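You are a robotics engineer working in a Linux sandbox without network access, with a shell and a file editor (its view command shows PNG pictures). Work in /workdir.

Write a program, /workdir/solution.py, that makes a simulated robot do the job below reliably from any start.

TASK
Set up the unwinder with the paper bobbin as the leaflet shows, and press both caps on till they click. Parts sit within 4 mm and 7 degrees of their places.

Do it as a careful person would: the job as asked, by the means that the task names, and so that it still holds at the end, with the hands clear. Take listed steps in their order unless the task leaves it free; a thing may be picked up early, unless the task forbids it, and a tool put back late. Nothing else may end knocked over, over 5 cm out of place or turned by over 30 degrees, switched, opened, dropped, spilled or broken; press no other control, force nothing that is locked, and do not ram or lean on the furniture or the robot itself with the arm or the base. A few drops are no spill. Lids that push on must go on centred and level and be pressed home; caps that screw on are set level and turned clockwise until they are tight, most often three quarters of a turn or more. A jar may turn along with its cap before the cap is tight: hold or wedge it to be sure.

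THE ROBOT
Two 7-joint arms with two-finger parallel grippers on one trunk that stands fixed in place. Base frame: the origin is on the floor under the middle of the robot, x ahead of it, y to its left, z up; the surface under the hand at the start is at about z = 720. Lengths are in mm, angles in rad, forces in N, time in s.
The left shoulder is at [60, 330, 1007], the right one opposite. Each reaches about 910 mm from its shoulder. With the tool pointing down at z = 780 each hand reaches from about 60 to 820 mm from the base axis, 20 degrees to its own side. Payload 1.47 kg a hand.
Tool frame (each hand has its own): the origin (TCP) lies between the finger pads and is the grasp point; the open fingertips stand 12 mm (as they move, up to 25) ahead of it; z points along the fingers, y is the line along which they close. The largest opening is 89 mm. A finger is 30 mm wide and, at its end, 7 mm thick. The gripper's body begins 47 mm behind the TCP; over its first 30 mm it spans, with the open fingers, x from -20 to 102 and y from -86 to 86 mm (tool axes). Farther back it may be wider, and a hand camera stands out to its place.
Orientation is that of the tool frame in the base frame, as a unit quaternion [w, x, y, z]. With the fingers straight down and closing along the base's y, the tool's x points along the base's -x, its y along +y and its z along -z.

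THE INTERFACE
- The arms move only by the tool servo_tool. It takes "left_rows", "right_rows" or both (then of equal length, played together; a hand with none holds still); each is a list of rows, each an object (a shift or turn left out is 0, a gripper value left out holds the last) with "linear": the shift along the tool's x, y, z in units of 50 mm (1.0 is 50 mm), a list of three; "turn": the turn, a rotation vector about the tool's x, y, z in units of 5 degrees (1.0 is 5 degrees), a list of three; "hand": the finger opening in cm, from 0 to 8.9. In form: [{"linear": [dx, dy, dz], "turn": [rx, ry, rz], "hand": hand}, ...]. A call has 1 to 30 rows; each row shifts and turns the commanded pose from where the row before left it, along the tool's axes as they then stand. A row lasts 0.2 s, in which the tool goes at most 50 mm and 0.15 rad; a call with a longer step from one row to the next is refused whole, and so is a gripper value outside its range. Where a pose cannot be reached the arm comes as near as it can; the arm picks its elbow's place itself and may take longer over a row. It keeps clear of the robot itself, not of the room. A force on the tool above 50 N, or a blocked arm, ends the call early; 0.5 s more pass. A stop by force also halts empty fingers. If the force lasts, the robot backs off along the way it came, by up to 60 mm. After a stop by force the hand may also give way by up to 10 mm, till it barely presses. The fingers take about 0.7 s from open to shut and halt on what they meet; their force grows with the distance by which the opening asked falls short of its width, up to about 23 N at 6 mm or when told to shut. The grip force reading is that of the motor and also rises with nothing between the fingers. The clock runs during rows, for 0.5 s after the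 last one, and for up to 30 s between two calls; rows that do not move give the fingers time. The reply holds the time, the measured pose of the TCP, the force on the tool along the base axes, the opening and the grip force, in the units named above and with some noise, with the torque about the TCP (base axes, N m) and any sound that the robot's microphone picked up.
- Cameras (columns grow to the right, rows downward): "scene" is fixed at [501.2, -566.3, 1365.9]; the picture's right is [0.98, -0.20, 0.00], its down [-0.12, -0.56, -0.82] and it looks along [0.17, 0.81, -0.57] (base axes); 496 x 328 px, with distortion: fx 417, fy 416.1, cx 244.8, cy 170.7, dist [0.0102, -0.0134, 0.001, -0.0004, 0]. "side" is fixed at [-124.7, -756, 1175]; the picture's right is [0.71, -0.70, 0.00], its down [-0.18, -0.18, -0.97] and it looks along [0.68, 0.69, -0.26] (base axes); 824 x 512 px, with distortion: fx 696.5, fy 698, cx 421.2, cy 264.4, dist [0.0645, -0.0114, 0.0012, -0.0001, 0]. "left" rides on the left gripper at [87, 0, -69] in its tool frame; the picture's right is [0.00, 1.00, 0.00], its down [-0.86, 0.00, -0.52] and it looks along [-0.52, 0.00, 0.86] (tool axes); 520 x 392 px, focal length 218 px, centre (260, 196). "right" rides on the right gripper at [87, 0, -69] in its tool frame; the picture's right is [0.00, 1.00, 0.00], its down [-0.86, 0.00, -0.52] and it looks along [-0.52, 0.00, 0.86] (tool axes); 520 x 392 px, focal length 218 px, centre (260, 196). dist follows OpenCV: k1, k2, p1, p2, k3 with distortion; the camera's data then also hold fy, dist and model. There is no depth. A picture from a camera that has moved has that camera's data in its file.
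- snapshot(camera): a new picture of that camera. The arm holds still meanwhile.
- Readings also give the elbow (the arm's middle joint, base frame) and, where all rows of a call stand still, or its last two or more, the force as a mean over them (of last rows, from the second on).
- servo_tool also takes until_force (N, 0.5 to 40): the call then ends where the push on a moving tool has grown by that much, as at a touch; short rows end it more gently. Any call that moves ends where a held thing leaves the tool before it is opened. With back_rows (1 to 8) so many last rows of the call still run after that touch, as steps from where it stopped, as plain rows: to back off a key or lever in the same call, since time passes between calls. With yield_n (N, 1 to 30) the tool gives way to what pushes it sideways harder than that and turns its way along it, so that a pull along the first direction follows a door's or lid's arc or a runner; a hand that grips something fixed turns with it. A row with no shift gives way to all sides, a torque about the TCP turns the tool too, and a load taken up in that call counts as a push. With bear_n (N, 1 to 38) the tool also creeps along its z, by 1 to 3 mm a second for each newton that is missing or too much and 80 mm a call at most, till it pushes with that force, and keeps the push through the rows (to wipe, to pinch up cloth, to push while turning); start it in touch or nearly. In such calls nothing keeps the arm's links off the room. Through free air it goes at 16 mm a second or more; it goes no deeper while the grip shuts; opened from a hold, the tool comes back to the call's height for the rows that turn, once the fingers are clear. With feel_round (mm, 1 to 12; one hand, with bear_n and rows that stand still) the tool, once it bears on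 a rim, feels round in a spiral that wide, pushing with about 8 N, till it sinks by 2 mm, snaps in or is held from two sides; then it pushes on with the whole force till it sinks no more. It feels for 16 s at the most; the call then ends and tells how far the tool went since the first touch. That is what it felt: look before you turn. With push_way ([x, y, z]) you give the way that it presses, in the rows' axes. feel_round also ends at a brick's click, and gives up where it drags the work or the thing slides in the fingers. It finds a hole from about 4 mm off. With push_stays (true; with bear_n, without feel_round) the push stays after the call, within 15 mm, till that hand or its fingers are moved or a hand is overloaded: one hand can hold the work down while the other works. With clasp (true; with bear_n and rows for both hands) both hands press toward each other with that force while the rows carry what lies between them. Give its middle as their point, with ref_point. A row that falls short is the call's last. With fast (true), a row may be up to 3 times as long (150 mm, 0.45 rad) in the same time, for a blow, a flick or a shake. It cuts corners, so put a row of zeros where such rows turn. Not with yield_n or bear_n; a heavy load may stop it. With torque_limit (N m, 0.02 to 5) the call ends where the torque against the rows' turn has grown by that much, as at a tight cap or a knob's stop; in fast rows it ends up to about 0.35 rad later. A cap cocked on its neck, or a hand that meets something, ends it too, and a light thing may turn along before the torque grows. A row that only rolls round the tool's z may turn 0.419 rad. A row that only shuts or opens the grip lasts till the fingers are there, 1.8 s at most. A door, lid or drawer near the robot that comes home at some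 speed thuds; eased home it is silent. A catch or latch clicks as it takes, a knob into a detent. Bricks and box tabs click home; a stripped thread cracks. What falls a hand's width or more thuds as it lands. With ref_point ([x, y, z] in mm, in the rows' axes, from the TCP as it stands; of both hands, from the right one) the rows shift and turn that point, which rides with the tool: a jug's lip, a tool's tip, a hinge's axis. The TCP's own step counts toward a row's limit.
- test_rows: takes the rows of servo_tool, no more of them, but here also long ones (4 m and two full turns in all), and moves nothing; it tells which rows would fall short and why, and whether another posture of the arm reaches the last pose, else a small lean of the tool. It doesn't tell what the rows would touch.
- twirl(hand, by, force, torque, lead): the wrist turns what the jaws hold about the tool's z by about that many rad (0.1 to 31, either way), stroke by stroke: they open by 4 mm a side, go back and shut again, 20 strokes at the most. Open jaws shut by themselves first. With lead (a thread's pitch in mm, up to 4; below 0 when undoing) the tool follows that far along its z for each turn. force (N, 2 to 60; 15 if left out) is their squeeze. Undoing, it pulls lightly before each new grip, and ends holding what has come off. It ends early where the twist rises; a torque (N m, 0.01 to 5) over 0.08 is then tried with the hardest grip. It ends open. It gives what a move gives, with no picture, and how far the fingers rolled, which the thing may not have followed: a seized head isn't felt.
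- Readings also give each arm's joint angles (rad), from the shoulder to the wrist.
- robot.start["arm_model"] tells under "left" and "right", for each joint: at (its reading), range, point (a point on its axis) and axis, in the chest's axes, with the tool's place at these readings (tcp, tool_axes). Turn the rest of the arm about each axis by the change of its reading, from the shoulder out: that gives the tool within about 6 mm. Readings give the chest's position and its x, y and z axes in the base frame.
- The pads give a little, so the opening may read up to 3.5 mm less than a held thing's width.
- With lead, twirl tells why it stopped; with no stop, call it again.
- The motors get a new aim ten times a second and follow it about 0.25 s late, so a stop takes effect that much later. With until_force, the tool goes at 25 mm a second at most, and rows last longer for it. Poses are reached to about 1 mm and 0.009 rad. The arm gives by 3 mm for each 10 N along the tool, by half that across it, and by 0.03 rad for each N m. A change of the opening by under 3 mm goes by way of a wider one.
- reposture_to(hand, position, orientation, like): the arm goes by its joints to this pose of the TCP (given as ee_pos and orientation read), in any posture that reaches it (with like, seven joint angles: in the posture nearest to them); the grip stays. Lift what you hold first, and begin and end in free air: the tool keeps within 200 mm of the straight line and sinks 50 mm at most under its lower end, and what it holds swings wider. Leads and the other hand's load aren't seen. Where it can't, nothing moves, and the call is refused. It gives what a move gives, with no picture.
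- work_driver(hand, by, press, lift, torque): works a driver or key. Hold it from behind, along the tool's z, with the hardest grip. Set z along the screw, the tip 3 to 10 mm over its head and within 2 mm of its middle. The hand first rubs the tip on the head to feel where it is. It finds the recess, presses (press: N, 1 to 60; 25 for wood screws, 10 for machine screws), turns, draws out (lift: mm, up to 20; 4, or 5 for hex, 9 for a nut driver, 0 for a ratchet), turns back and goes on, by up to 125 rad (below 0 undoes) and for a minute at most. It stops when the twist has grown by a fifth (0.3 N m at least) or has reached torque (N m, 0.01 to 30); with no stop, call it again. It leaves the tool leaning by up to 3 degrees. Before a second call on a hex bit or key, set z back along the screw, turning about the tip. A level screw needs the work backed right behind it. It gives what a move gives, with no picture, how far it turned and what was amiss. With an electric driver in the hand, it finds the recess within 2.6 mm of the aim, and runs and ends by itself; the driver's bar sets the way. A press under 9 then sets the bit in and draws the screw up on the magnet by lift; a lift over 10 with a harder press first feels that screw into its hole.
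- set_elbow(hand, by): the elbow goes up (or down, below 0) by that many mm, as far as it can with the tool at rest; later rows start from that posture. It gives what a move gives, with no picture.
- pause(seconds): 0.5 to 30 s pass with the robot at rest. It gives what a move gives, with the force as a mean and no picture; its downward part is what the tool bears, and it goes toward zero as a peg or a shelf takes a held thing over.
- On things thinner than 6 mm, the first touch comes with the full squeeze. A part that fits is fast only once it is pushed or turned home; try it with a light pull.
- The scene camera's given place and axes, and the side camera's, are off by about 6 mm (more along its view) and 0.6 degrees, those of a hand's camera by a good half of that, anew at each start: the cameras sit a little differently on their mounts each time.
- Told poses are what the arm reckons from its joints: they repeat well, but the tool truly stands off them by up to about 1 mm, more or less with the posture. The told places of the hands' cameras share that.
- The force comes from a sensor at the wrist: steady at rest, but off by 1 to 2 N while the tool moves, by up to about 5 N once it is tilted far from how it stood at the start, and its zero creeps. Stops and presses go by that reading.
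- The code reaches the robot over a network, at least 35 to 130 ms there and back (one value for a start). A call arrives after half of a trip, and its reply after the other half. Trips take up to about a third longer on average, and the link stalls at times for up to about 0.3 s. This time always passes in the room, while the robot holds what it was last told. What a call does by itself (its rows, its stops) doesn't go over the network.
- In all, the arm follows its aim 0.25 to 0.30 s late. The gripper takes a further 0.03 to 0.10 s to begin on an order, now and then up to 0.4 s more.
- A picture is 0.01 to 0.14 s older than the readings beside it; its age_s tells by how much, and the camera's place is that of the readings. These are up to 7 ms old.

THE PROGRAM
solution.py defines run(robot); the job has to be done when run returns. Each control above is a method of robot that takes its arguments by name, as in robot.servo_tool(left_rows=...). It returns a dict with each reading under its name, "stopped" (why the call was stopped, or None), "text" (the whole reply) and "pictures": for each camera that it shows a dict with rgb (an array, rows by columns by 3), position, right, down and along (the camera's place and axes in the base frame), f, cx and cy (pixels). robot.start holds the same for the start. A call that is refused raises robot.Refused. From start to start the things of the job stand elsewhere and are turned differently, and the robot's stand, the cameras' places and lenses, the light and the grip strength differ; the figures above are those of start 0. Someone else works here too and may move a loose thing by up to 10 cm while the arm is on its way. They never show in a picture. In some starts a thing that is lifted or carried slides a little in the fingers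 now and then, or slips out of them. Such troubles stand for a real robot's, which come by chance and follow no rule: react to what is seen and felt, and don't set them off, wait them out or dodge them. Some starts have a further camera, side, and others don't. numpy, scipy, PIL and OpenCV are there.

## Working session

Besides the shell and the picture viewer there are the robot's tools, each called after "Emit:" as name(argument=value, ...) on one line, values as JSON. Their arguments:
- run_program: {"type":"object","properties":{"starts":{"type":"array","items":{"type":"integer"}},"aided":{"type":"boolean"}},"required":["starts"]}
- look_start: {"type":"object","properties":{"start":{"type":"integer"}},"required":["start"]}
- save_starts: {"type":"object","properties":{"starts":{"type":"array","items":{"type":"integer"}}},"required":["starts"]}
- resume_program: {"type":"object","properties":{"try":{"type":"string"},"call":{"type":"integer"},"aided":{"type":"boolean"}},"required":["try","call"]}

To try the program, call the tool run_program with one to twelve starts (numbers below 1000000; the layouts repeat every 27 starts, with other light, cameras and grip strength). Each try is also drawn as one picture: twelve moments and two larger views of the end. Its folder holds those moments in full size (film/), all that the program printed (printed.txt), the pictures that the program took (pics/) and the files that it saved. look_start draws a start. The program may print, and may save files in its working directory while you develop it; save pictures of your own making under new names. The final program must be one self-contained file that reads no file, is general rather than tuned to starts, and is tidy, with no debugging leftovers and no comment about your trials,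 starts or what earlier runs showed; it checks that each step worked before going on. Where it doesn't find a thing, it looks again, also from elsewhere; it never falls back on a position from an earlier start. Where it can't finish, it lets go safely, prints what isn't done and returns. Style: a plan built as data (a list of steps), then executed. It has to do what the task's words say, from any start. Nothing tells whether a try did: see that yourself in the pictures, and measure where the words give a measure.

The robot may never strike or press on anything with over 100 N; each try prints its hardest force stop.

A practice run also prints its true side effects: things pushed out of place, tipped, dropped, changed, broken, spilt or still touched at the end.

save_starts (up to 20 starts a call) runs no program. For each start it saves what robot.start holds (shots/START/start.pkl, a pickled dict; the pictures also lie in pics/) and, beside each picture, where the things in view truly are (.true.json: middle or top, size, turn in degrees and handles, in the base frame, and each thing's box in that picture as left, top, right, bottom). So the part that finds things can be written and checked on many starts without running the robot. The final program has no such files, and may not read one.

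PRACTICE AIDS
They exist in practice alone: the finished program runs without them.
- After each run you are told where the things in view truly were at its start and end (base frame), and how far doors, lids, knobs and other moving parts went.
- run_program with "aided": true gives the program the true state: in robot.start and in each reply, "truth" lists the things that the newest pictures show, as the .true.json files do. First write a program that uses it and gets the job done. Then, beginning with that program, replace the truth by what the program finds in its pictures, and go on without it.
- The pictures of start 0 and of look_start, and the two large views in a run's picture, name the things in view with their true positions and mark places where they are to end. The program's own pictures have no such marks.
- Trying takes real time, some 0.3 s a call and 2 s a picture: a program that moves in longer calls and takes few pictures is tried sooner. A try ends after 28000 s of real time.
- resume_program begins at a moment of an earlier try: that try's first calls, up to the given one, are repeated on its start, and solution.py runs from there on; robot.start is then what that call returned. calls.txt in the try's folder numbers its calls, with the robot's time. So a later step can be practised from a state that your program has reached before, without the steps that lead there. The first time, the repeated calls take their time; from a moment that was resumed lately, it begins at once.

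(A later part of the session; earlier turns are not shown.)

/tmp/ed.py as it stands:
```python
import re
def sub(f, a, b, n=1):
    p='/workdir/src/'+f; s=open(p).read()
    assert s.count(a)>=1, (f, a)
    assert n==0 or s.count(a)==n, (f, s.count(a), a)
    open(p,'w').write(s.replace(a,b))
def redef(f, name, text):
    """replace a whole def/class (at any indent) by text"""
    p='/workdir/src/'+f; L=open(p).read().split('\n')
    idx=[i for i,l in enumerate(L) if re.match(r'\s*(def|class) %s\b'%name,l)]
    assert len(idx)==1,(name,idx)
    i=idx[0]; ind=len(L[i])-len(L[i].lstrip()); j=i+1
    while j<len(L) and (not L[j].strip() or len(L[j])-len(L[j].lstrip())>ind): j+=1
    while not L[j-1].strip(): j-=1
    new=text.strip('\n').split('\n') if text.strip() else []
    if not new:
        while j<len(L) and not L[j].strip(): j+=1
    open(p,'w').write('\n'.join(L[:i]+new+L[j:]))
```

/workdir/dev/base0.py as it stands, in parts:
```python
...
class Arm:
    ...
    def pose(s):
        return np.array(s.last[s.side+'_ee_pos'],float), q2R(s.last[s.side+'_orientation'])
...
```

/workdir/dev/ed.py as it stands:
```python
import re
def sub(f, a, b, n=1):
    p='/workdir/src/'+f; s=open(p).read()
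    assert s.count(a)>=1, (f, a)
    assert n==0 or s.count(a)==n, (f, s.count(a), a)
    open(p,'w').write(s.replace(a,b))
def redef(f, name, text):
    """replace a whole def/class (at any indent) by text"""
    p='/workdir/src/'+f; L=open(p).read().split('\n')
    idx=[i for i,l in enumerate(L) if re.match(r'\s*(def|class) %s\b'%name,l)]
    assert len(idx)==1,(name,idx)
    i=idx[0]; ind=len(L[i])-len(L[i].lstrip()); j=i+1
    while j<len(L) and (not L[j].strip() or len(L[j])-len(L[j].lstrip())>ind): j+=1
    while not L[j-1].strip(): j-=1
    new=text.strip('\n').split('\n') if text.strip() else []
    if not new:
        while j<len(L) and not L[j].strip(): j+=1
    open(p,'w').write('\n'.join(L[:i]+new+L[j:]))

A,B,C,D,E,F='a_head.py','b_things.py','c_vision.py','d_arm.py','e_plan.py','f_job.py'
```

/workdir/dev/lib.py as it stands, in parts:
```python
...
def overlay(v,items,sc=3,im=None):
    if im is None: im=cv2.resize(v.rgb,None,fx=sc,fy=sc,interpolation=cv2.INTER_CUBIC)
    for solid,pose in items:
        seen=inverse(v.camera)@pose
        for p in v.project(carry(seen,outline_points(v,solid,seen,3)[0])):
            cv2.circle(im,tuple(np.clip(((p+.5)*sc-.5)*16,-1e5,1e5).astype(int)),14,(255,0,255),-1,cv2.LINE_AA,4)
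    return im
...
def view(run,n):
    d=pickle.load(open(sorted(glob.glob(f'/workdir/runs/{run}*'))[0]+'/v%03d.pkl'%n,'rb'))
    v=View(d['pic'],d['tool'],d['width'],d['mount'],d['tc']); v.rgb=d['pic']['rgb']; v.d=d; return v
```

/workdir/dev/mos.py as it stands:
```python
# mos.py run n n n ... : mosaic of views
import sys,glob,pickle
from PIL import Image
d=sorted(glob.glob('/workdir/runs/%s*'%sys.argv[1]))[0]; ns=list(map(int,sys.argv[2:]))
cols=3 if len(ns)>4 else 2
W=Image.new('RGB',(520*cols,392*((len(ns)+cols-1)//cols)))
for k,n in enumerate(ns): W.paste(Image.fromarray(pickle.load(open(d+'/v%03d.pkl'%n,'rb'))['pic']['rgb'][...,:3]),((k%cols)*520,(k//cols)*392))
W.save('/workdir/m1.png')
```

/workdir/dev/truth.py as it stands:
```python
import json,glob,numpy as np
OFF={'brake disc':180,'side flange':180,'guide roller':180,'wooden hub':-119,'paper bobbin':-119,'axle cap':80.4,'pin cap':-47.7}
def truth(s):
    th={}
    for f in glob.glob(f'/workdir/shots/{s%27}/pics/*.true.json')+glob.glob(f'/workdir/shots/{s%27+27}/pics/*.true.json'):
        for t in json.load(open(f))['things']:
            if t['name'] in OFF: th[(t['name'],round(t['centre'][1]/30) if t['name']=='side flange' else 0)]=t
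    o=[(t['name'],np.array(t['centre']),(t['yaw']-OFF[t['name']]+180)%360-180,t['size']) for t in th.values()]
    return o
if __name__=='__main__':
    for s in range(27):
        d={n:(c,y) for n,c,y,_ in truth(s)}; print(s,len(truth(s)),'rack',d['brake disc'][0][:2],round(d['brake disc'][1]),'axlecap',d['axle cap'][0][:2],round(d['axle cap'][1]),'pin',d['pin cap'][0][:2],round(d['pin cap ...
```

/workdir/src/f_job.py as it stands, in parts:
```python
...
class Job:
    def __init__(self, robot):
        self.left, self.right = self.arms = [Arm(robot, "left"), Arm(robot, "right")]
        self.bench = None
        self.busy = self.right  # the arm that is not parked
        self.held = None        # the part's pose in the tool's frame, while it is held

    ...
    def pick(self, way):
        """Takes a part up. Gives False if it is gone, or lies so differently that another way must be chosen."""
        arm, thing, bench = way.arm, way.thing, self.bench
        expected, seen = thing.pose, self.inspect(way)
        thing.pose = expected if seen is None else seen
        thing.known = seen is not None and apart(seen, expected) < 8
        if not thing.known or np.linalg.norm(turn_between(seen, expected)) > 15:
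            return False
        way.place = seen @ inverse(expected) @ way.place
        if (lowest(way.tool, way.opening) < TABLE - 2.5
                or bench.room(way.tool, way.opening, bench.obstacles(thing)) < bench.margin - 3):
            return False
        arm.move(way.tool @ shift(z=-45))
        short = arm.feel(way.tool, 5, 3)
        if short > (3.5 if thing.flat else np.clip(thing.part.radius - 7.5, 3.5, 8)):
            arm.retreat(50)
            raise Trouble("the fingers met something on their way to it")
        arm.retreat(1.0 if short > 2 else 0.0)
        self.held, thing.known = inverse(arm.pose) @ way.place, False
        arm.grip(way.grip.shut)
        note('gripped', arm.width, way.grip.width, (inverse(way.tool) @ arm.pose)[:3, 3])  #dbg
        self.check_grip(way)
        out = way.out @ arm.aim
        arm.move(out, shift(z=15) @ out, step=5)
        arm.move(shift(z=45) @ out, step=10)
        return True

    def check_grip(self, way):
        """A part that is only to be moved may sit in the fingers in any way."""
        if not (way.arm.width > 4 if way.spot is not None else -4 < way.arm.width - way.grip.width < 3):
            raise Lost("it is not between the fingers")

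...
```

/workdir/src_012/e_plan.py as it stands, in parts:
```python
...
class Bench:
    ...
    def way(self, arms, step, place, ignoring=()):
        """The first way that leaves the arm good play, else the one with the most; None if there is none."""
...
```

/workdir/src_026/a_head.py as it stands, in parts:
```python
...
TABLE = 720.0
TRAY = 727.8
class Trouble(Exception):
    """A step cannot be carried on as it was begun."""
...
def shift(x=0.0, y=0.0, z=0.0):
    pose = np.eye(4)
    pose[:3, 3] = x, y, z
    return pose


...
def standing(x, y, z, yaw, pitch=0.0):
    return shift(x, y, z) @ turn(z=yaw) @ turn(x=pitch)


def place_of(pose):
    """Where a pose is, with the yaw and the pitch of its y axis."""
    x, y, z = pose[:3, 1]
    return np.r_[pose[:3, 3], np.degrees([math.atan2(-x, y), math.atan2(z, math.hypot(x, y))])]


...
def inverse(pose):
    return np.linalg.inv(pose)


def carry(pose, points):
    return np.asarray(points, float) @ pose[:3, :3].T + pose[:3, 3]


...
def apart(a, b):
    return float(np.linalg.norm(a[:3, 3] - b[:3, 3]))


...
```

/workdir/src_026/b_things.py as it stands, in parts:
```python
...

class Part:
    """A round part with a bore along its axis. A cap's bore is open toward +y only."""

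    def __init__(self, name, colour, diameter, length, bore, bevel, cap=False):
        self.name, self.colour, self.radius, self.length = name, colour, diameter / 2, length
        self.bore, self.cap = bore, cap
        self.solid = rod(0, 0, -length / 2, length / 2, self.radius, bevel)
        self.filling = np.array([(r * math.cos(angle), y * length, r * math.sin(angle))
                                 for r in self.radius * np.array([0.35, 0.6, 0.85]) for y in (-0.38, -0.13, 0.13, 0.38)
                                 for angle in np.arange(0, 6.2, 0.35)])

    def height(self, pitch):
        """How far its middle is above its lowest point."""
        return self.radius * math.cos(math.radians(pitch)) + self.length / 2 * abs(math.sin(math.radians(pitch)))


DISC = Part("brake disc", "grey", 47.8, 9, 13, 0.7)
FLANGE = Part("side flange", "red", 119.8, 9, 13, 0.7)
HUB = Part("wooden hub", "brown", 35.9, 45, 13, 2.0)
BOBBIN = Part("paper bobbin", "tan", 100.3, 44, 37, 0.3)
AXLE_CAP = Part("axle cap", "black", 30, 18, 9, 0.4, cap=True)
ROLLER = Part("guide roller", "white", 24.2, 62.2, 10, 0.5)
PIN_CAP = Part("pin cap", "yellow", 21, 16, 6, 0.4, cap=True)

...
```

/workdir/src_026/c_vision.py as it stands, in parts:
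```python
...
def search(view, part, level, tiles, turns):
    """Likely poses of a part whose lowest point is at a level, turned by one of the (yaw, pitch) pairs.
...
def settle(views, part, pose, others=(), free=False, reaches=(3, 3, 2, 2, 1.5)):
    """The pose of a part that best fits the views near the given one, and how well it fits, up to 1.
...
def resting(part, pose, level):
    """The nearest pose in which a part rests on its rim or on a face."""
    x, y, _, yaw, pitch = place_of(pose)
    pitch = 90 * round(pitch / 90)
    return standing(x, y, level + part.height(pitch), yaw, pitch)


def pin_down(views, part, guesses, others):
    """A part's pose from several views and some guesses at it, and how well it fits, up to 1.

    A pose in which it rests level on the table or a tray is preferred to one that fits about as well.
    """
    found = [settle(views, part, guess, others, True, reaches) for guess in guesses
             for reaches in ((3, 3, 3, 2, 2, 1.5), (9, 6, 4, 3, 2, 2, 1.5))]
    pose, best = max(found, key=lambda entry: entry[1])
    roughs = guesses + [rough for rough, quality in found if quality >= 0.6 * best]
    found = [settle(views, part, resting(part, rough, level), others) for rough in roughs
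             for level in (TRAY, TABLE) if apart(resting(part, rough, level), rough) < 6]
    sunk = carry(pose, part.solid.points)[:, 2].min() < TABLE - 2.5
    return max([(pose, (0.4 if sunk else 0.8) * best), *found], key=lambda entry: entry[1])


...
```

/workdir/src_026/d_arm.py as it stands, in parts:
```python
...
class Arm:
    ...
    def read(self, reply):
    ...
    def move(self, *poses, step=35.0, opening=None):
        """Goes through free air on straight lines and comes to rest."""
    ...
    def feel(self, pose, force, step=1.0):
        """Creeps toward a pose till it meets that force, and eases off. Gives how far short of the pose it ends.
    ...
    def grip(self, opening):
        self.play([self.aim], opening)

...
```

View /workdir/m1.png

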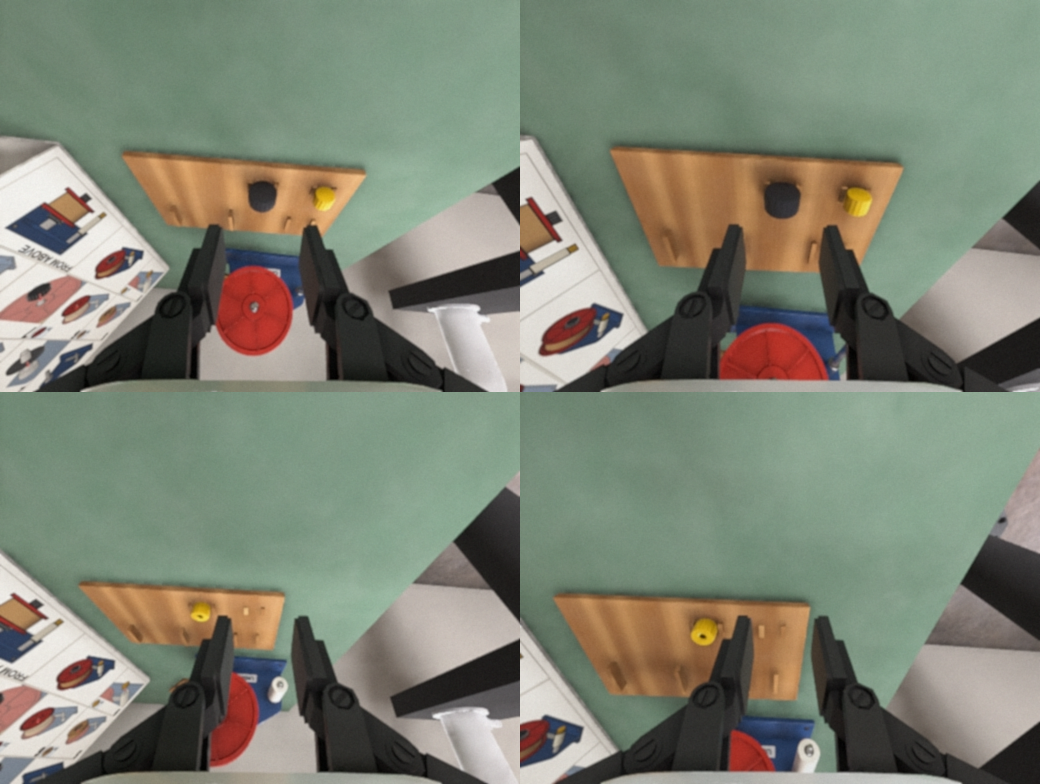

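```bash
cd /workdir; W=170 dev/lg 028_start218 333 350; python3 dev/mos.py 028_start218 41 42 43 44; cat > /tmp/t.py <<'EOF'
exec(open('/workdir/dev/lib.py').read())
vs=[view('028_start218',n) for n in (39,40)]
part=AXLE_CAP; pose=standing(724.3,-139,742.8,8.7)
for reaches in ((3, 3, 3, 2, 2, 1.5), (9, 6, 4, 3, 2, 2, 1.5)):
    p,q=settle(vs,part,pose,[],True,reaches); print(place_of(p),q)
p,q=settle(vs,part,pose,[]); print(place_of(p),q)
ims=[overlay(v,[(part.solid,p)],6) for v in vs]
Image.fromarray(np.hstack([im[1000:1400,1350:1800] for im in ims])).save('m2.png')
EOF
python3 /tmp/t.py
```

```text
 333.7    . r [ 726.9 -157.   828.8] F [ 0.5 -0.6 -0.1] w 42.4  
 333.7    view 40
 333.7 hover axle cap right [  4.9   0.8 -81.3] 25 [ 724.1 -137.5  740.4    5.9    3.7] [-0.2  1.5 -2.4] [ 3.7 -0.1 -2.9] 0.47 true [nan nan nan] (0, 0, 0)
 333.7 hollow [0.066, 0.023]
 336.0    . r [ 726.4 -157.5  800.7] F [ 0.2 -0.8 -0.2] w 42.4  
 340.0    . r [ 725.4 -150.8  756.5] F [ 0.5 -0.8  0.2] w 42.4  
 341.2    . r [ 725.4 -150.8  756.6] F [ 0.4 -0.8 -0.2] w 42.4  
 342.3    . r [ 725.2 -150.9  755.8] F [-0.1 -1.   0. ] w 32.9  
 342.3 gripped 32.9 30.0 [ 0.3  0.2 -0.2]
 344.1    . r [ 725.3 -150.9  771.2] F [ 0.1 -0.4 -2.4] w 32.5  
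 345.7    . r [ 725.1 -150.8  801. ] F [ 0.6 -0.8 -2.5] w 32.5  
 345.7    view 41
 345.7 in hand [ 0.1 -0.   2.4] [-0.   0.  -0.1] 0.5 true [nan nan nan]
 345.7 route 1.48 0.0
 349.2    . r [699.3  -6.7 839.4] F [-0.6 -0.4  0.1] w 28.9  
 349.2    view 42
 349.2 in hand [-0.2 -0.  -3.7] [-0.   0.   0.1] 0.33 true [nan nan nan]
[ 724.01 -137.79  740.65    5.7     4.18] 0.5585211151352791
[ 724.04 -137.78  740.69    5.72    4.09] 0.5824197595731021
[ 724.39 -138.52  742.79    4.96   -0.  ] 0.3774368434036779
```

View /workdir/m1.png

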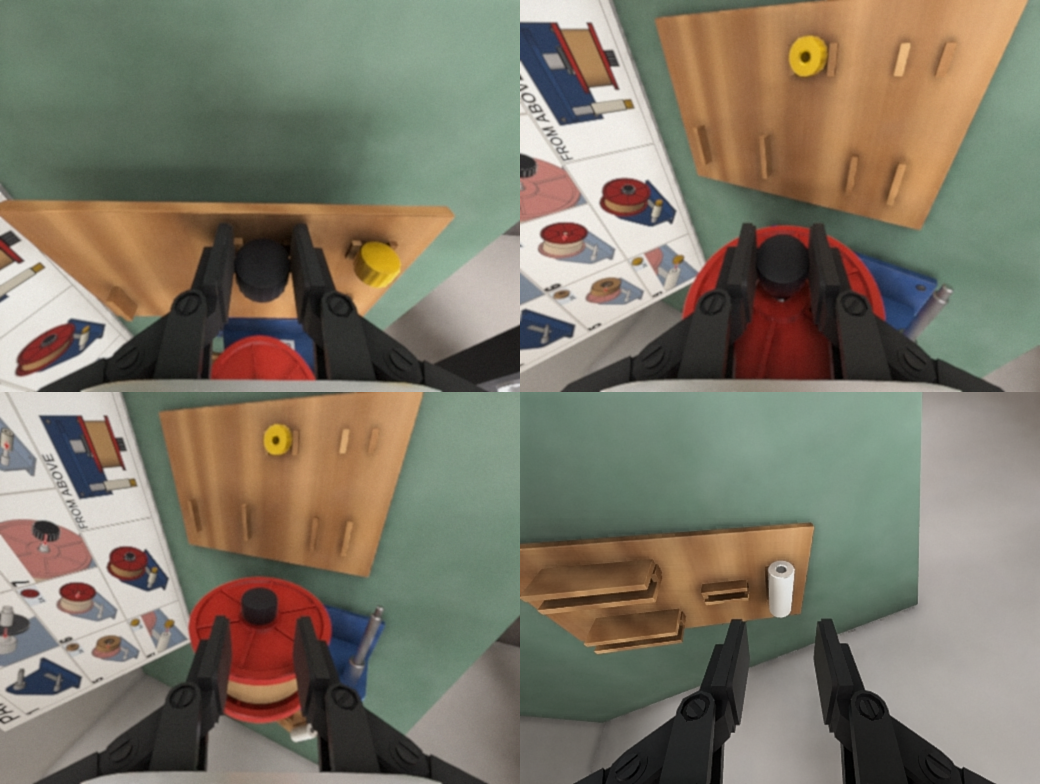

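View /workdir/m2.png

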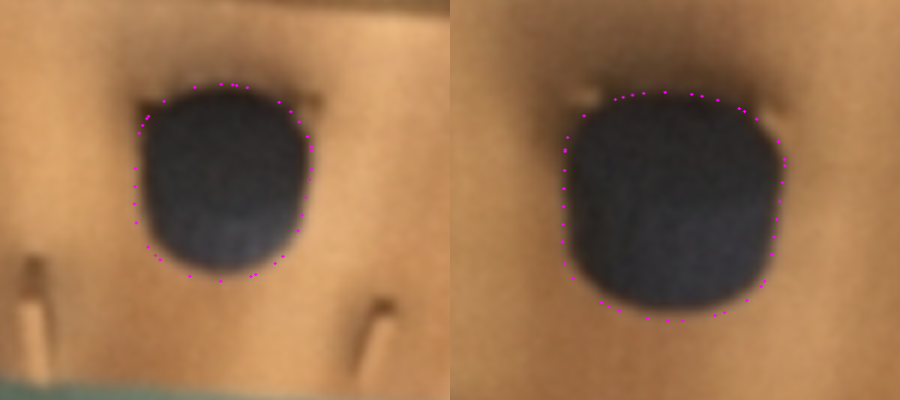

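```bash
cd /workdir; cat > dev/wts.py <<'EOF'
import glob,re,sys,numpy as np,collections
def F(l): return np.array([float(x) for x in re.search(r'F \[(.*?)\]',l).group(1).split()])
R=collections.defaultdict(list)
for f in sorted(sum((glob.glob('runs/%s*/log.txt'%r) for r in sys.argv[1:]),[])):
    L=open(f).read().split('\n'); part=None
    for i,l in enumerate(L):
        m=re.search(r'hover (.*?) (left|right)',l)
        if m: part=m.group(1)
        if 'gripped' in l and '   . ' in L[i+1] and '   . ' in L[i+2]:
            w,n=map(float,l.split()[2:4])
            R[part,n].append((w-n,F(L[i+1])[2]-F(L[i-2])[2],F(L[i+2])[2]-F(L[i-2])[2],f[5:-8],l.split()[0]))
for k,v in sorted(R.items()):
    a=np.array([x[:3] for x in v]); print(k,len(v),'dw',np.percentile(a[:,0],[0,5,50,95,100]).round(1),'F1',np.percentile(a[:,1],[0,5,50,95,100]).round(1),'F2',np.percentile(a[:,2],[0,5,50,95,100]).round(1))
    for x in v:
        if x[0]>0.8 or abs(x[1]-np.median(a[:,1]))>1.2: print('     ',np.round(x[:3],1),x[3:])
EOF
python3 dev/wts.py 017 018 020 022 024 026 027 028
```

```text
('axle cap', 30.0) 74 dw [-1.3 -1.3 -1.1  0.   2.9] F1 [-2.7 -0.7 -0.2  0.1  0.2] F2 [-2.7 -0.7 -0.2  0.1  0.2]
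      [-0.9 -1.6 -1.2] ('024_start123', '514.1')
      [ 0.8 -2.7 -2.7] ('026_start0', '1432.5')
      [ 2.9 -2.2 -2.3] ('028_start218', '342.3')
('brake disc', 9.0) 71 dw [-0.3 -0.2  0.2  0.4  0.4] F1 [-0.8 -0.7 -0.3  0.2  1.7] F2 [-0.9 -0.6 -0.3  0.1  0.3]
      [0.2 1.7 0.3] ('026_start128', '66.4')
('brake disc', 47.8) 7 dw [-0.6 -0.5 -0.2  0.3  0.3] F1 [-0.6 -0.5 -0.3 -0.2 -0.2] F2 [-0.5 -0.5 -0.4 -0.3 -0.3]
('guide roller', 24.2) 64 dw [-1.2 -1.1 -0.6 -0.4 -0.1] F1 [-1.1 -0.7 -0.4 -0.1  0.1] F2 [-1.  -0.7 -0.4  0.   0.1]
('paper bobbin', 34.58) 19 dw [-3.  -3.  -2.6 -2.2 -2.2] F1 [-0.4 -0.3 -0.1  0.   0.1] F2 [-0.6 -0.5 -0.1  0.3  0.6]
('paper bobbin', 44.0) 86 dw [-0.1 -0.1  0.   0.2  1.6] F1 [-2.7 -2.7 -2.3 -1.8 -1.5] F2 [-2.8 -2.6 -2.2 -1.9 -1.7]
      [ 1.6 -2.1 -2. ] ('018_start112', '338.4')
('pin cap', 16.0) 1 dw [0. 0. 0. 0. 0.] F1 [-0.6 -0.6 -0.6 -0.6 -0.6] F2 [-1.1 -1.1 -1.1 -1.1 -1.1]
('pin cap', 21.0) 69 dw [-1.2 -0.7 -0.6 -0.1  0.1] F1 [-0.5 -0.4 -0.1  0.1  0.2] F2 [-0.6 -0.5 -0.1  0.2  0.4]
('side flange', 9.0) 156 dw [-0.4 -0.2  0.2  0.3  0.4] F1 [-1.4 -1.2 -0.8 -0.4  1.7] F2 [-1.4 -1.1 -0.8 -0.5 -0.2]
      [-0.2  1.7 -0.4] ('020_start202', '126.0')
('side flange', 54.43) 47 dw [-3.9 -3.  -1.9 -1.  -0.6] F1 [-3.6 -2.8 -0.9  0.3  0.7] F2 [-3.6 -2.9 -0.6  0.   0.1]
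      [-1.1  0.4 -0.1] ('026_start129', '399.3')
      [-1.5  0.7  0. ] ('026_start129', '462.0')
      [-1.9 -2.7 -3.1] ('026_start132', '1364.8')
      [-2.3 -2.4 -2.4] ('026_start132', '1698.9')
      [-3.2 -3.6 -3.6] ('026_start132', '1818.1')
      [-2.3 -2.3 -2.4] ('026_start132', '2255.6')
      [-2.3 -2.6 -2.8] ('026_start132', '2487.8')
      [-2.3 -2.8 -2.5] ('026_start132', '2639.2')
      [-2.3 -2.9 -2.9] ('026_start132', '2869.2')
      [-3.9  0.4 -0.4] ('027_start132', '317.1')
('wooden hub', 35.9) 74 dw [-0.8 -0.8 -0.7 -0.3  0.9] F1 [-0.8 -0.6 -0.4 -0.1  0.2] F2 [-1.  -0.6 -0.3 -0.1  0.4]
      [ 0.9 -0.1 -0.4] ('018_start106', '178.2')
('wooden hub', 45.0) 6 dw [-0.2 -0.2  0.1  1.5  1.8] F1 [-0.5 -0.5 -0.4 -0.2 -0.1] F2 [-22.8 -17.2  -0.4  -0.    0. ]
      [ 1.8 -0.1  0. ] ('024_start126', '373.2')
```

```bash
cd /workdir; W=200 dev/lg 026_start0 1420 1440 | grep -v view; cat > /tmp/e.py <<'EOF'
exec(open('/workdir/dev/ed.py').read())
sub(B,"def __init__(self, name, colour, diameter, length, bore, bevel, cap=False):","def __init__(self, name, colour, diameter, length, bore, bevel, weight, cap=False):") if 'class Part' in open('/workdir/src/'+B).read() else None
sub(B,"self.bore, self.cap = bore, cap","self.bore, self.weight, self.cap = bore, weight, cap")
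sub(B,'47.8, 9, 13, 0.7)','47.8, 9, 13, 0.7, 0.3)')
sub(B,'119.8, 9, 13, 0.7)','119.8, 9, 13, 0.7, 0.8)')
sub(B,'35.9, 45, 13, 2.0)','35.9, 45, 13, 2.0, 0.4)')
sub(B,'100.3, 44, 37, 0.3)','100.3, 44, 37, 0.3, 2.3)')
sub(B,'30, 18, 9, 0.4, cap','30, 18, 9, 0.4, 0.1, cap')
sub(B,'24.2, 62.2, 10, 0.5)','24.2, 62.2, 10, 0.5, 0.4)')
sub(B,'21, 16, 6, 0.4, cap','21, 16, 6, 0.4, 0.1, cap')
sub(F,"""        self.held, thing.known = inverse(arm.pose) @ way.place, False
""","""        self.held, thing.known, unladen = inverse(arm.pose) @ way.place, False, arm.force[2]
""")
sub(F,"""        arm.move(out, shift(z=15) @ out, step=5)
""","""        arm.move(out, shift(z=12) @ out, step=4)
        if unladen - arm.force[2] > thing.part.weight + 1.5:
            raise Trouble("something else comes up with it")
""")
sub(F,"-4 < way.arm.width - way.grip.width < 3","-4 < way.arm.width - way.grip.width < 2")
sub(C,"""    sunk = carry(pose, part.solid.points)[:, 2].min() < TABLE - 2.5
    return max([(pose, (0.4 if sunk else 0.8) * best), *found], key=lambda entry: entry[1])
""","""    heights = carry(pose, part.solid.points)[:, 2]
    off_level = min(np.abs(np.sort(heights) - np.sort(carry(resting(part, pose, level), part.solid.points)[:, 2])).max()
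                    for level in (TRAY, TABLE))
    doubtful = heights.min() < TABLE - 2.5 or off_level < 3.5
    return max([(pose, (0.45 if doubtful else 0.8) * best), *found], key=lambda entry: entry[1])
""")
EOF
python3 /tmp/e.py; grep -h "hover" runs/020*/log.txt runs/028*/log.txt | python3 -c "
import sys,re,numpy as np
n=0
for l in sys.stdin:
    v=[np.array(list(map(float,x.split()))) for x in re.findall(r'\[(.*?)\]',l)]
    n+=1
    if abs(v[1][4])>0.05 and abs(abs(v[1][4])-90)>0.05 or abs(v[2][2])>0.7: print(l[:150].rstrip())
print(n)"
```

```text
1420.5    . r [ 651.1 -193.7  980.6] F [ 1.9 -0.1  0.3] w 88.8  
1422.4    . r [ 650.2 -194.4  846.5] F [ 1.5  0.1 -0.2] w 42.0  
1424.4    . r [ 656.8 -142.1  816.9] F [ 1.7 -0.2 -0.2] w 42.0  
1424.4 hover axle cap right [ -6.6 -28.6 -47.7] 25 [ 693.5 -143.   731.9   -5.5  -66.5] [ 0.5  1.  -1.5] [-3.   0.1 -5.5] 0.56 true [-0.7 -1.8 -1.3] (0, 0, 0)
1424.4 hollow [0.142, 0.129]
1426.3    . r [ 663.1 -141.1  791.8] F [ 1.7 -0.2  0. ] w 42.0  
1430.2    . r [ 688.1 -147.6  755.5] F [ 0.7 -0.1  2.5] w 42.0  
1431.4    . r [ 688.  -147.6  755.5] F [ 0.8 -0.1  2.4] w 42.0  
1432.5    . r [ 687.4 -148.5  755.1] F [ 0.9 -0.9  2.3] w 30.8  
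1432.5 gripped 30.8 30.0 [ 0.3  0.4 -1. ]
1434.3    . r [ 687.9 -148.4  768.9] F [ 1.5  0.1 -0.3] w 30.8  
1436.0    . r [ 687.7 -148.2  799.5] F [ 1.4 -0.2 -0.3] w 30.8  
1436.0 in hand [0.9 0.  0.4] [ 0.  -0.   0.7] 0.81 true [ 0.3 -2.1  0.4]
1436.0 route 11.1 0.0
 290.3 hover paper bobbin right [  2.9 -24.8   6.7] 35 [747.2 -53.3 779.2   6.8   0.1] [ 0.6 -0.1  1.3] [0.1 0.  0.1] 0.53 true [nan nan nan] (0, 0, 0
 347.2 hover side flange left [ -8.6 -23.5 -20. ] 25 [785.5 477.5 786.1 -20.1   0.2] [-0.3 -0.1 -1.6] [ 0.2 -0.  -0. ] 0.61 true [nan nan nan] (0, 0,
 123.3 hover side flange left [ -0.5 -25.   -1.1] 25 [716.4 336.4 785.4  -0.4  -0. ] [ 1.3  0.8 -2.3] [-0.  -0.   0.6] 0.44 true [nan nan nan] (0, 0,
 290.1 hover side flange left [ -0.1 -25.   -0.2] 25 [717.1 406.6 786.3  -0.3   0.5] [ 1.3  1.1 -1.4] [ 0.5 -0.  -0.1] 0.52 true [nan nan nan] (0, 0,
 460.2 hover guide roller left [   4.6   -2.  -113.9] 25 [665.1 391.5 742.8 156.1   2.7] [-1.2 -1.5  2.7] [2.7 0.  0. ] 0.56 true [nan nan nan] (0, 0,
 193.9 hover side flange left [  0.1 -45.    0.1] 25 [705.  108.6 782.2   0.   -0. ] [-0.5 -0.3  1.9] [-0.   0.  -0.1] 0.68 true [nan nan nan] (0, 0,
 244.2 hover wooden hub right [  5.    0.4 -85.4] 35 [663.9   4.9 744.3   3.5  -2.2] [-0.4 -7.3 -1.5] [-2.2  0.  -1. ] 0.31 true [nan nan nan] (0, 0,
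 348.8 hover side flange left [ -1.2 -25.   -2.7] 25 [747.9 395.9 789.2  -2.6   0.3] [-0.6  0.4  1.5] [0.3 0.  0.1] 0.57 true [nan nan nan] (0, 0, 0)
 411.1 hover axle cap right [  0.1  -8.  -89. ] 35 [722.1 -72.9 740.4   3.4   4. ] [-0.3 -0.  -2.4] [4.  0.1 2.4] 0.48 true [nan nan nan] (0, 0, 0)
 598.9 hover pin cap right [-0.   0.  83.8] 25 [ 691.9 -386.6  731.   175.     5.1] [-0.4  1.4  0.5] [5.1 0.1 1.1] 0.23 true [nan nan nan] (0, 0, 0)
 648.7 hover pin cap right [ 0.  -0.  84.9] 25 [ 692.2 -387.4  728.9  175.1    4.9] [-0.8  0.6 -1.6] [4.9 0.  0.1] 0.23 true [nan nan nan] (0, 0, 0)
 739.5 hover pin cap right [ -0.   0. -96.] 25 [ 693.2 -387.1  725.4   -5.    16.3] [ 0.1  1.2 -5.1] [16.3  0.1  0.9] 0.21 true [nan nan nan] (0, 0, 0
 753.1 hover pin cap right [  1.3  -0.1 -95. ] 0.0 [ 695.2 -389.   728.    84.1   -2.1] [ 2.  -1.9  2.6] [-1.8 -1.8 89.7] 0.3 true [nan nan nan] (0, 0
 762.5 hover pin cap right [-0.2 -2.1 -5.9] 25 [ 698.9 -392.   738.3   89.    -0. ] [ 3.7 -3.  10.3] [3.4 0.1 4.2] 0.26 true [nan nan nan] (0, 0, 0)
 802.4 hover pin cap right [  0.  -0. -94.] 25 [ 693.9 -389.4  728.1   76.5   -8.3] [ 0.7 -1.4 -2.4] [-6.9 -5.8 80.4] 0.26 true [nan nan nan] (0, 0, 0
 811.8 hover pin cap right [ -1.9  -8.  -13.5] 25 [ 691.7 -390.3  731.6   83.7   11.4] [-2.2 -0.9  3.5] [19.6  1.3  7.3] 0.29 true [nan nan nan] (0, 0
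 825.7 hover pin cap right [-0.4 -3.6 -6.3] 0.0 [ 692.9 -391.   734.7   87.2   15.7] [ 1.2 -0.8  3.1] [4.3 0.1 3.5] 0.32 true [nan nan nan] (0, 0, 0)
 874.2 hover pin cap right [ -0.6 -21.3  -1.5] 25 [ 695.1 -391.7  738.3   85.2    0. ] [2.  0.1 5. ] [21.2 -0.7 -3.6] 0.43 true [nan nan nan] (0, 0, 0
 882.3 hover pin cap right [ 0.4  5.  -4.8] 25 [ 697.7 -391.6  745.2   84.    11.7] [2.5 0.1 6.9] [11.6 -0.2 -1.6] 0.3 true [nan nan nan] (0, 0, 0)
 926.7 hover pin cap right [-0.   0.  83.2] 25 [ 694.8 -390.2  738.3   84.1    0. ] [ 4.7 30.3  7.8] [  0.   -0.  -89.2] 0.31 true [nan nan nan] (0, 0
 967.0 hover pin cap right [ 0.  -0.  84.9] 25 [ 693.2 -387.5  728.6  174.6    5.8] [-0.5  0.8 -1.9] [ 5.8 -0.  -0.3] 0.26 true [nan nan nan] (0, 0, 0
1016.4 hover pin cap right [ 0.  -0.  84.4] 25 [ 693.1 -387.1  730.4  175.6    5.5] [-0.6  1.2 -0.1] [5.5 0.1 1.2] 0.18 true [nan nan nan] (0, 0, 0)
1122.6 hover pin cap right [ -1.5 -14.9  -5.9] 0.0 [ 695.6 -392.6  738.3   83.4    0. ] [ 0.8 -4.1  7.7] [-0.  -0.  89.3] 0.33 true [nan nan nan] (0,
1162.4 hover pin cap right [-25.6   3.  -96.8] 25 [ 696.  -391.   730.5   84.5   -0. ] [ 1.6  1.2 -2.7] [  2.   -2.  -88.9] 0.23 true [nan nan nan] (0
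1236.7 hover pin cap right [ 8.1 -0.9 83.5] 0.0 [ 692.1 -419.3  730.5   71.7    0. ] [ 0.5  2.1 -1.5] [-3.2 -2.6 78.2] 0.23 true [nan nan nan] (0, 0,
 192.0 hover paper bobbin left [ 13.  -39.9  18. ] 0.0 [ 727.2 -101.1  777.1   18.2   -1. ] [-0.8 -2.2 -0.8] [-1.  -0.   0.2] 0.35 true [nan nan nan]
 306.4 hover side flange left [-12.9 -21.4 -31.1] 25 [793.4 464.4 788.7 -31.    0.3] [0.7 0.2 1. ] [0.3 0.  0.1] 0.54 true [nan nan nan] (0, 0, 0)
 373.0 hover side flange left [-12.  -21.9 -28.7] 25 [785.7 407.4 785.8 -28.8  -0.1] [ 0.8 -0.3 -1.9] [-0.1  0.  -0.1] 0.61 true [nan nan nan] (0, 0,
 333.7 hover axle cap right [  4.9   0.8 -81.3] 25 [ 724.1 -137.5  740.4    5.9    3.7] [-0.2  1.5 -2.4] [ 3.7 -0.1 -2.9] 0.47 true [nan nan nan] (0,
 358.4 hover axle cap right [  3.3 -14.6 -77.2] 35 [755.4 -30.1 740.8  12.2   2.4] [-0.9  0.6 -2. ] [ 2.4 -0.  -0.6] 0.54 true [nan nan nan] (0, 0, 0)
  65.1 hover brake disc left [ -3.2 -14.7 -12.2] 25 [655.7 281.6 752.5 -12.3   1.5] [-0.6  1.1  0.8] [ 1.5 -0.  -0.1] 0.43 true [nan nan nan] (0, 0, 0
 240.9 hover paper bobbin right [ -5.4 -24.4 -12.5] 25 [ 810.6 -197.1  778.5  -12.7   -0.4] [-0.4 -0.6  0.6] [-0.4  0.  -0.2] 0.45 true [nan nan nan]
 114.2 hover side flange left [  4.2 -24.6   9.6] 25 [760.4 204.6 786.    9.8   0.2] [ 0.1 -0.1 -1.7] [0.2 0.  0.1] 0.52 true [nan nan nan] (0, 0, 0)
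226
```

```bash
cd /workdir; cat > /tmp/e.py <<'EOF'
exec(open('/workdir/dev/ed.py').read())
sub(F,"""        self.held, thing.known, unladen = inverse(arm.pose) @ way.place, False, arm.force[2]
""","""        self.held, thing.known = inverse(arm.pose) @ way.place, False
""")
sub(F,"""        short = arm.feel(way.tool, 5, 3)
""","""        unladen = arm.force[2]
        short = arm.feel(way.tool, 5, 3)
""")
sub(C,"""    heights = carry(pose, part.solid.points)[:, 2]
    off_level = min(np.abs(np.sort(heights) - np.sort(carry(resting(part, pose, level), part.solid.points)[:, 2])).max()
                    for level in (TRAY, TABLE))
    doubtful = heights.min() < TABLE - 2.5 or off_level < 3.5
""","""    off_level = min(apart(rest, pose) + part.radius * math.dist(rest[:3, 1], pose[:3, 1])
                    for rest in (resting(part, pose, TRAY), resting(part, pose, TABLE)))
    doubtful = off_level < 4 or carry(pose, part.solid.points)[:, 2].min() < TABLE - 2.5
""")
EOF
python3 /tmp/e.py; for s in 213 214; do echo == $s; W=150 dev/lg 028_start$s | grep -v "enter\|slide\|route\|in hand\|hollow\|snap\|heard\|cand\|seated" | tail -n +8; done
```

```text
== 213
 192.0 hover paper bobbin left [ 13.  -39.9  18. ] 0.0 [ 727.2 -101.1  777.1   18.2   -1. ] [-0.8 -2.2 -0.8] [-1.  -0.   0.2] 0.35 true [nan nan nan] 
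 201.2 gripped 44.4 44 [-0.1  0.6 -0.2]
 216.4 down [ 0.1 -0.1  0.2] [-0.1 -0.3 -2.1]
 244.7 examine paper bobbin 4 [820.4 139.4 770.1 -30.3  -0. ] 0.89 true [nan nan nan] None 
 265.1 hover wooden hub right [  0.    0.  -70.5] 25 [ 602.6 -135.2  745.8   18.7   -0. ] [-0.2  0.5  0. ] [-0.   0.  -0.8] 0.37 true [nan nan nan] (0
 274.0 gripped 35.2 35.9 [-0.4 -0.4 -1.6]
 286.3    . r [700.2 -47.2 837.2] F [-0.1 -0.2 -1.1] w 0.0 stopped in row 8 (right hand): the held thing left the tool; the commanded pose is now the 
 287.5 TROUBLE it slipped out of the fingers
 337.5 examine wooden hub 4 [871.2  29.1 738.   25.1  -0. ] 0.76 true [nan nan nan] None 
 353.7 spots -30 1 8
 358.8 spots 240 31 8
 365.0 spots -300 64 8
 371.5 hover wooden hub right [ 38.7 -45.9  40.1] 0.0 [872.7  30.5 738.   25.1  -0. ] [1.5 1.3 0. ] [-0.   0.  -0.1] 0.73 true [nan nan nan] (0, 0, 15
 380.2 gripped 45.6 45 [-0.  -0.   0.3]
 393.1 down [0.5 0.7 1.1] [ 0.3 -0.3  0.1]
 423.0 examine wooden hub 4 [ 690.  -284.2  738.1   32.1   -0. ] 0.78 true [nan nan nan] None 
 437.0 hover wooden hub right [ -0.   -0.  -57.9] 25 [ 689.9 -283.2  737.9   32.    -0. ] [-0.1  1.  -0.2] [-0.  0. -0.] 0.72 true [nan nan nan] (0, 0
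 445.0 gripped 35.6 35.9 [ 0.1 -0.  -0.4]
 486.4 hover paper bobbin left [-12.6 -21.6 -30.3] 25 [820.3 139.7 770.3 -30.2  -0. ] [-0.   0.2  0.3] [0.  0.  0.1] 0.91 true [nan nan nan] (0, 0, 0)
 495.3 gripped 44.0 44 [ 0.2  0.3 -0.1]
 534.4 push [-0.6  0.6  0.4]
 545.5 hover side flange left [  5.7 -24.3  13.2] 25 [712.6 308.1 787.8  13.1   0. ] [ 0.2 -0.1  0.1] [ 0.  -0.  -0.1] 0.73 true [nan nan nan] (0, 0, 
 554.1 gripped 8.8 9 [-0.5  0.3 -0.1]
 576.2 not arrived [-0.6 -2.7  1.6] [ 0.  -0.1 -0.1]
 591.4 push [-0.6  0.7  0.2]
 606.5 hover axle cap right [ -0.   -0.  -69.6] 25 [ 680.2 -194.4  742.8   18.5    0. ] [-0.4  1.  -0. ] [ 0.  -0.  -1.8] 0.54 true [nan nan nan] (0, 
 614.9 gripped 0.0 30.0 [ 0.2  0.1 -0.5]
 614.9 TROUBLE it is not between the fingers
 643.2 examine axle cap 4 [ 670.3 -139.9  742.7   22.1    0. ] 0.57 true [nan nan nan] None [0.0, 0.03, 0.0, 0.06]
 654.3 hover axle cap right [  0.    0.  -67.9] 25 [ 670.  -138.7  742.8   19.8    0. ] [-0.2  1.2  0. ] [-0.   0.  -2.4] 0.66 true [nan nan nan] (0, 
 662.9 gripped 28.8 30.0 [ 0.  -1.7 -7.8]
 719.5 hover guide roller left [ -0.   -0.  -76.7] 25 [574.4 240.5 739.9  13.2  -0. ] [0.1 0.4 0. ] [-0.   0.  -0.1] 0.82 true [nan nan nan] (0, 0, 0)
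 727.5 gripped 23.6 24.2 [-0.3  0.2  0.1]
 779.2 hover pin cap right [  0.    0.  -73.9] 25 [ 617.8 -213.6  738.3   17.7    0. ] [-0.4  1.3  0. ] [0.  0.  1.6] 0.58 true [nan nan nan] (0, 0, 0
 787.2 gripped 20.4 21.0 [ 0.2 -0.1 -0.4]
== 214
 188.1 gripped 35.1 35.9 [-0.1 -0.1 -0.4]
 247.3 hover paper bobbin right [-14.1 -42.7 -18.3] 35 [816.9   3.7 777.7 -18.4  -0. ] [ 0.  -1.  -0.2] [-0.   0.  -0.1] 0.74 true [nan nan nan] (0, 0
 256.7 gripped 44.0 44 [ 0.2 -0.1 -0. ]
 290.8 push [ 0.1 -0.5  0.7]
 306.4 hover side flange left [-12.9 -21.4 -31.1] 25 [793.4 464.4 788.7 -31.    0.3] [0.7 0.2 1. ] [0.3 0.  0.1] 0.54 true [nan nan nan] (0, 0, 0)
 315.2 gripped 9.2 9 [-0.3 -0.  -0.2]
 338.9 not arrived [-0.8 -2.6  1.4] [ 0.3 -0.1 -0.2]
 354.3 push [-1.3  0.4  0.2]
 370.4 hover axle cap right [   9.6   -2.6 -105.3] 25 [721.7 -44.9 742.8 -17.8  -0. ] [-0.3 -1.4 -0. ] [-0.   0.  -2.5] 0.58 true [nan nan nan] (0, 0,
 379.2 gripped 28.8 30.0 [ 0.2 -0.  -0.2]
 410.7 not arrived [-2.6  0.7 -0.2] [0.2 0.9 0.1]
 427.1 hover guide roller left [  -0.     0.  -120.9] 35 [647.5 512.2 740.  -31.    0. ] [1.  1.  0.1] [ 0.  -0.  -0.1] 0.72 true [nan nan nan] (0, 0,
 435.9 gripped 23.7 24.2 [0.  0.2 0.1]
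 495.3 hover pin cap right [   0.    -0.  -112.8] 25 [659.9 -23.  738.3 -18.2   0. ] [-0.3 -0.8 -0. ] [0.  0.  4.6] 0.69 true [nan nan nan] (0, 0, 0)
 504.1 gripped 0.0 21.0 [-0.2 -0.2 -0.3]
 504.1 TROUBLE it is not between the fingers
 534.3 examine pin cap 4 [670.    6.2 738.4 -12.9   0. ] 0.7 true [nan nan nan] None [0.0, 0.04, 0.0, 0.02]
 547.5 hover pin cap right [   4.9   -1.1 -102.9] 25 [669.8   5.7 738.3 -10.8   0. ] [-0.2 -0.5 -0.1] [-0.  -0.   2.1] 0.64 true [nan nan nan] (0, 0, 
 556.0 gripped 21.1 21.0 [-0.2  0.   0.1]
 578.4 not arrived [-0.6 -2.   1.4] [-0.3  0.5 -0.2]
```

```bash
cd /workdir; cat dev/t2.py; cat dev/truth.py | head -40
```

```text
exec(open('/workdir/dev/lib.py').read())
import json,types
from multiprocessing import Pool
stands=json.load(open('/workdir/dev/stands.json'))
d=pickle.load(open('/workdir/shots/0/start.pkl','rb'))
def log_reply(*a): pass
R=types.SimpleNamespace(start=d); arms=[Arm(R,h) for h in('left','right')]
def job(s):
    y=round((stands[str(s)][1]-6)/50)*50+5.7
    B=Bench(standing(705,y,720,0),y+483); B.loose=[Loose(PARTS[n],standing(c[0],c[1],TRAY+PARTS[n].radius,(yaw+90)%180-90)) for n,c,yaw,_ in truth(s)]
    B.loose.sort(key=lambda t:-t.pose[1,3])
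    arms[0].linkage.wall=B.wall; out=[]; t=time.time()
    for st in PLAN:
        th=[x for x in B.loose if x.part is st.part][-1]
        w=B.direct(arms,st,th)
        if w is None: out.append('NONE             ')
        else:
            b=bearing(w.tool)
            out.append('%s%3d,%3d,%4d/%2d %.1f'%(w.arm.side[0],*b,w.roll,min(B.pick_play(w),B.put_play(w,st,B.lying(th)))))
        B.loose.remove(th); B.mounted.append(st)
    return ' '.join(['%2d'%s,'%3d'%y,'|'.join(out),str(round(time.time()-t,1))])
with Pool(2) as P:
    for l in P.map(job,list(map(int,sys.argv[1:])) or range(27)): print(l)
import json,glob,numpy as np
OFF={'brake disc':180,'side flange':180,'guide roller':180,'wooden hub':-119,'paper bobbin':-119,'axle cap':80.4,'pin cap':-47.7}
def truth(s):
    th={}
    for f in glob.glob(f'/workdir/shots/{s%27}/pics/*.true.json')+glob.glob(f'/workdir/shots/{s%27+27}/pics/*.true.json'):
        for t in json.load(open(f))['things']:
            if t['name'] in OFF: th[(t['name'],round(t['centre'][1]/30) if t['name']=='side flange' else 0)]=t
    o=[(t['name'],np.array(t['centre']),(t['yaw']-OFF[t['name']]+180)%360-180,t['size']) for t in th.values()]
    return o
if __name__=='__main__':
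    for s in range(27):
        d={n:(c,y) for n,c,y,_ in truth(s)}; print(s,len(truth(s)),'rack',d['brake disc'][0][:2],round(d['brake disc'][1]),'axlecap',d['axle cap'][0][:2],round(d['axle cap'][1]),'pin',d['pin cap'][0][:2],round(d['pin cap'][1]),'hub',round(d['wooden hub'][1]))
```

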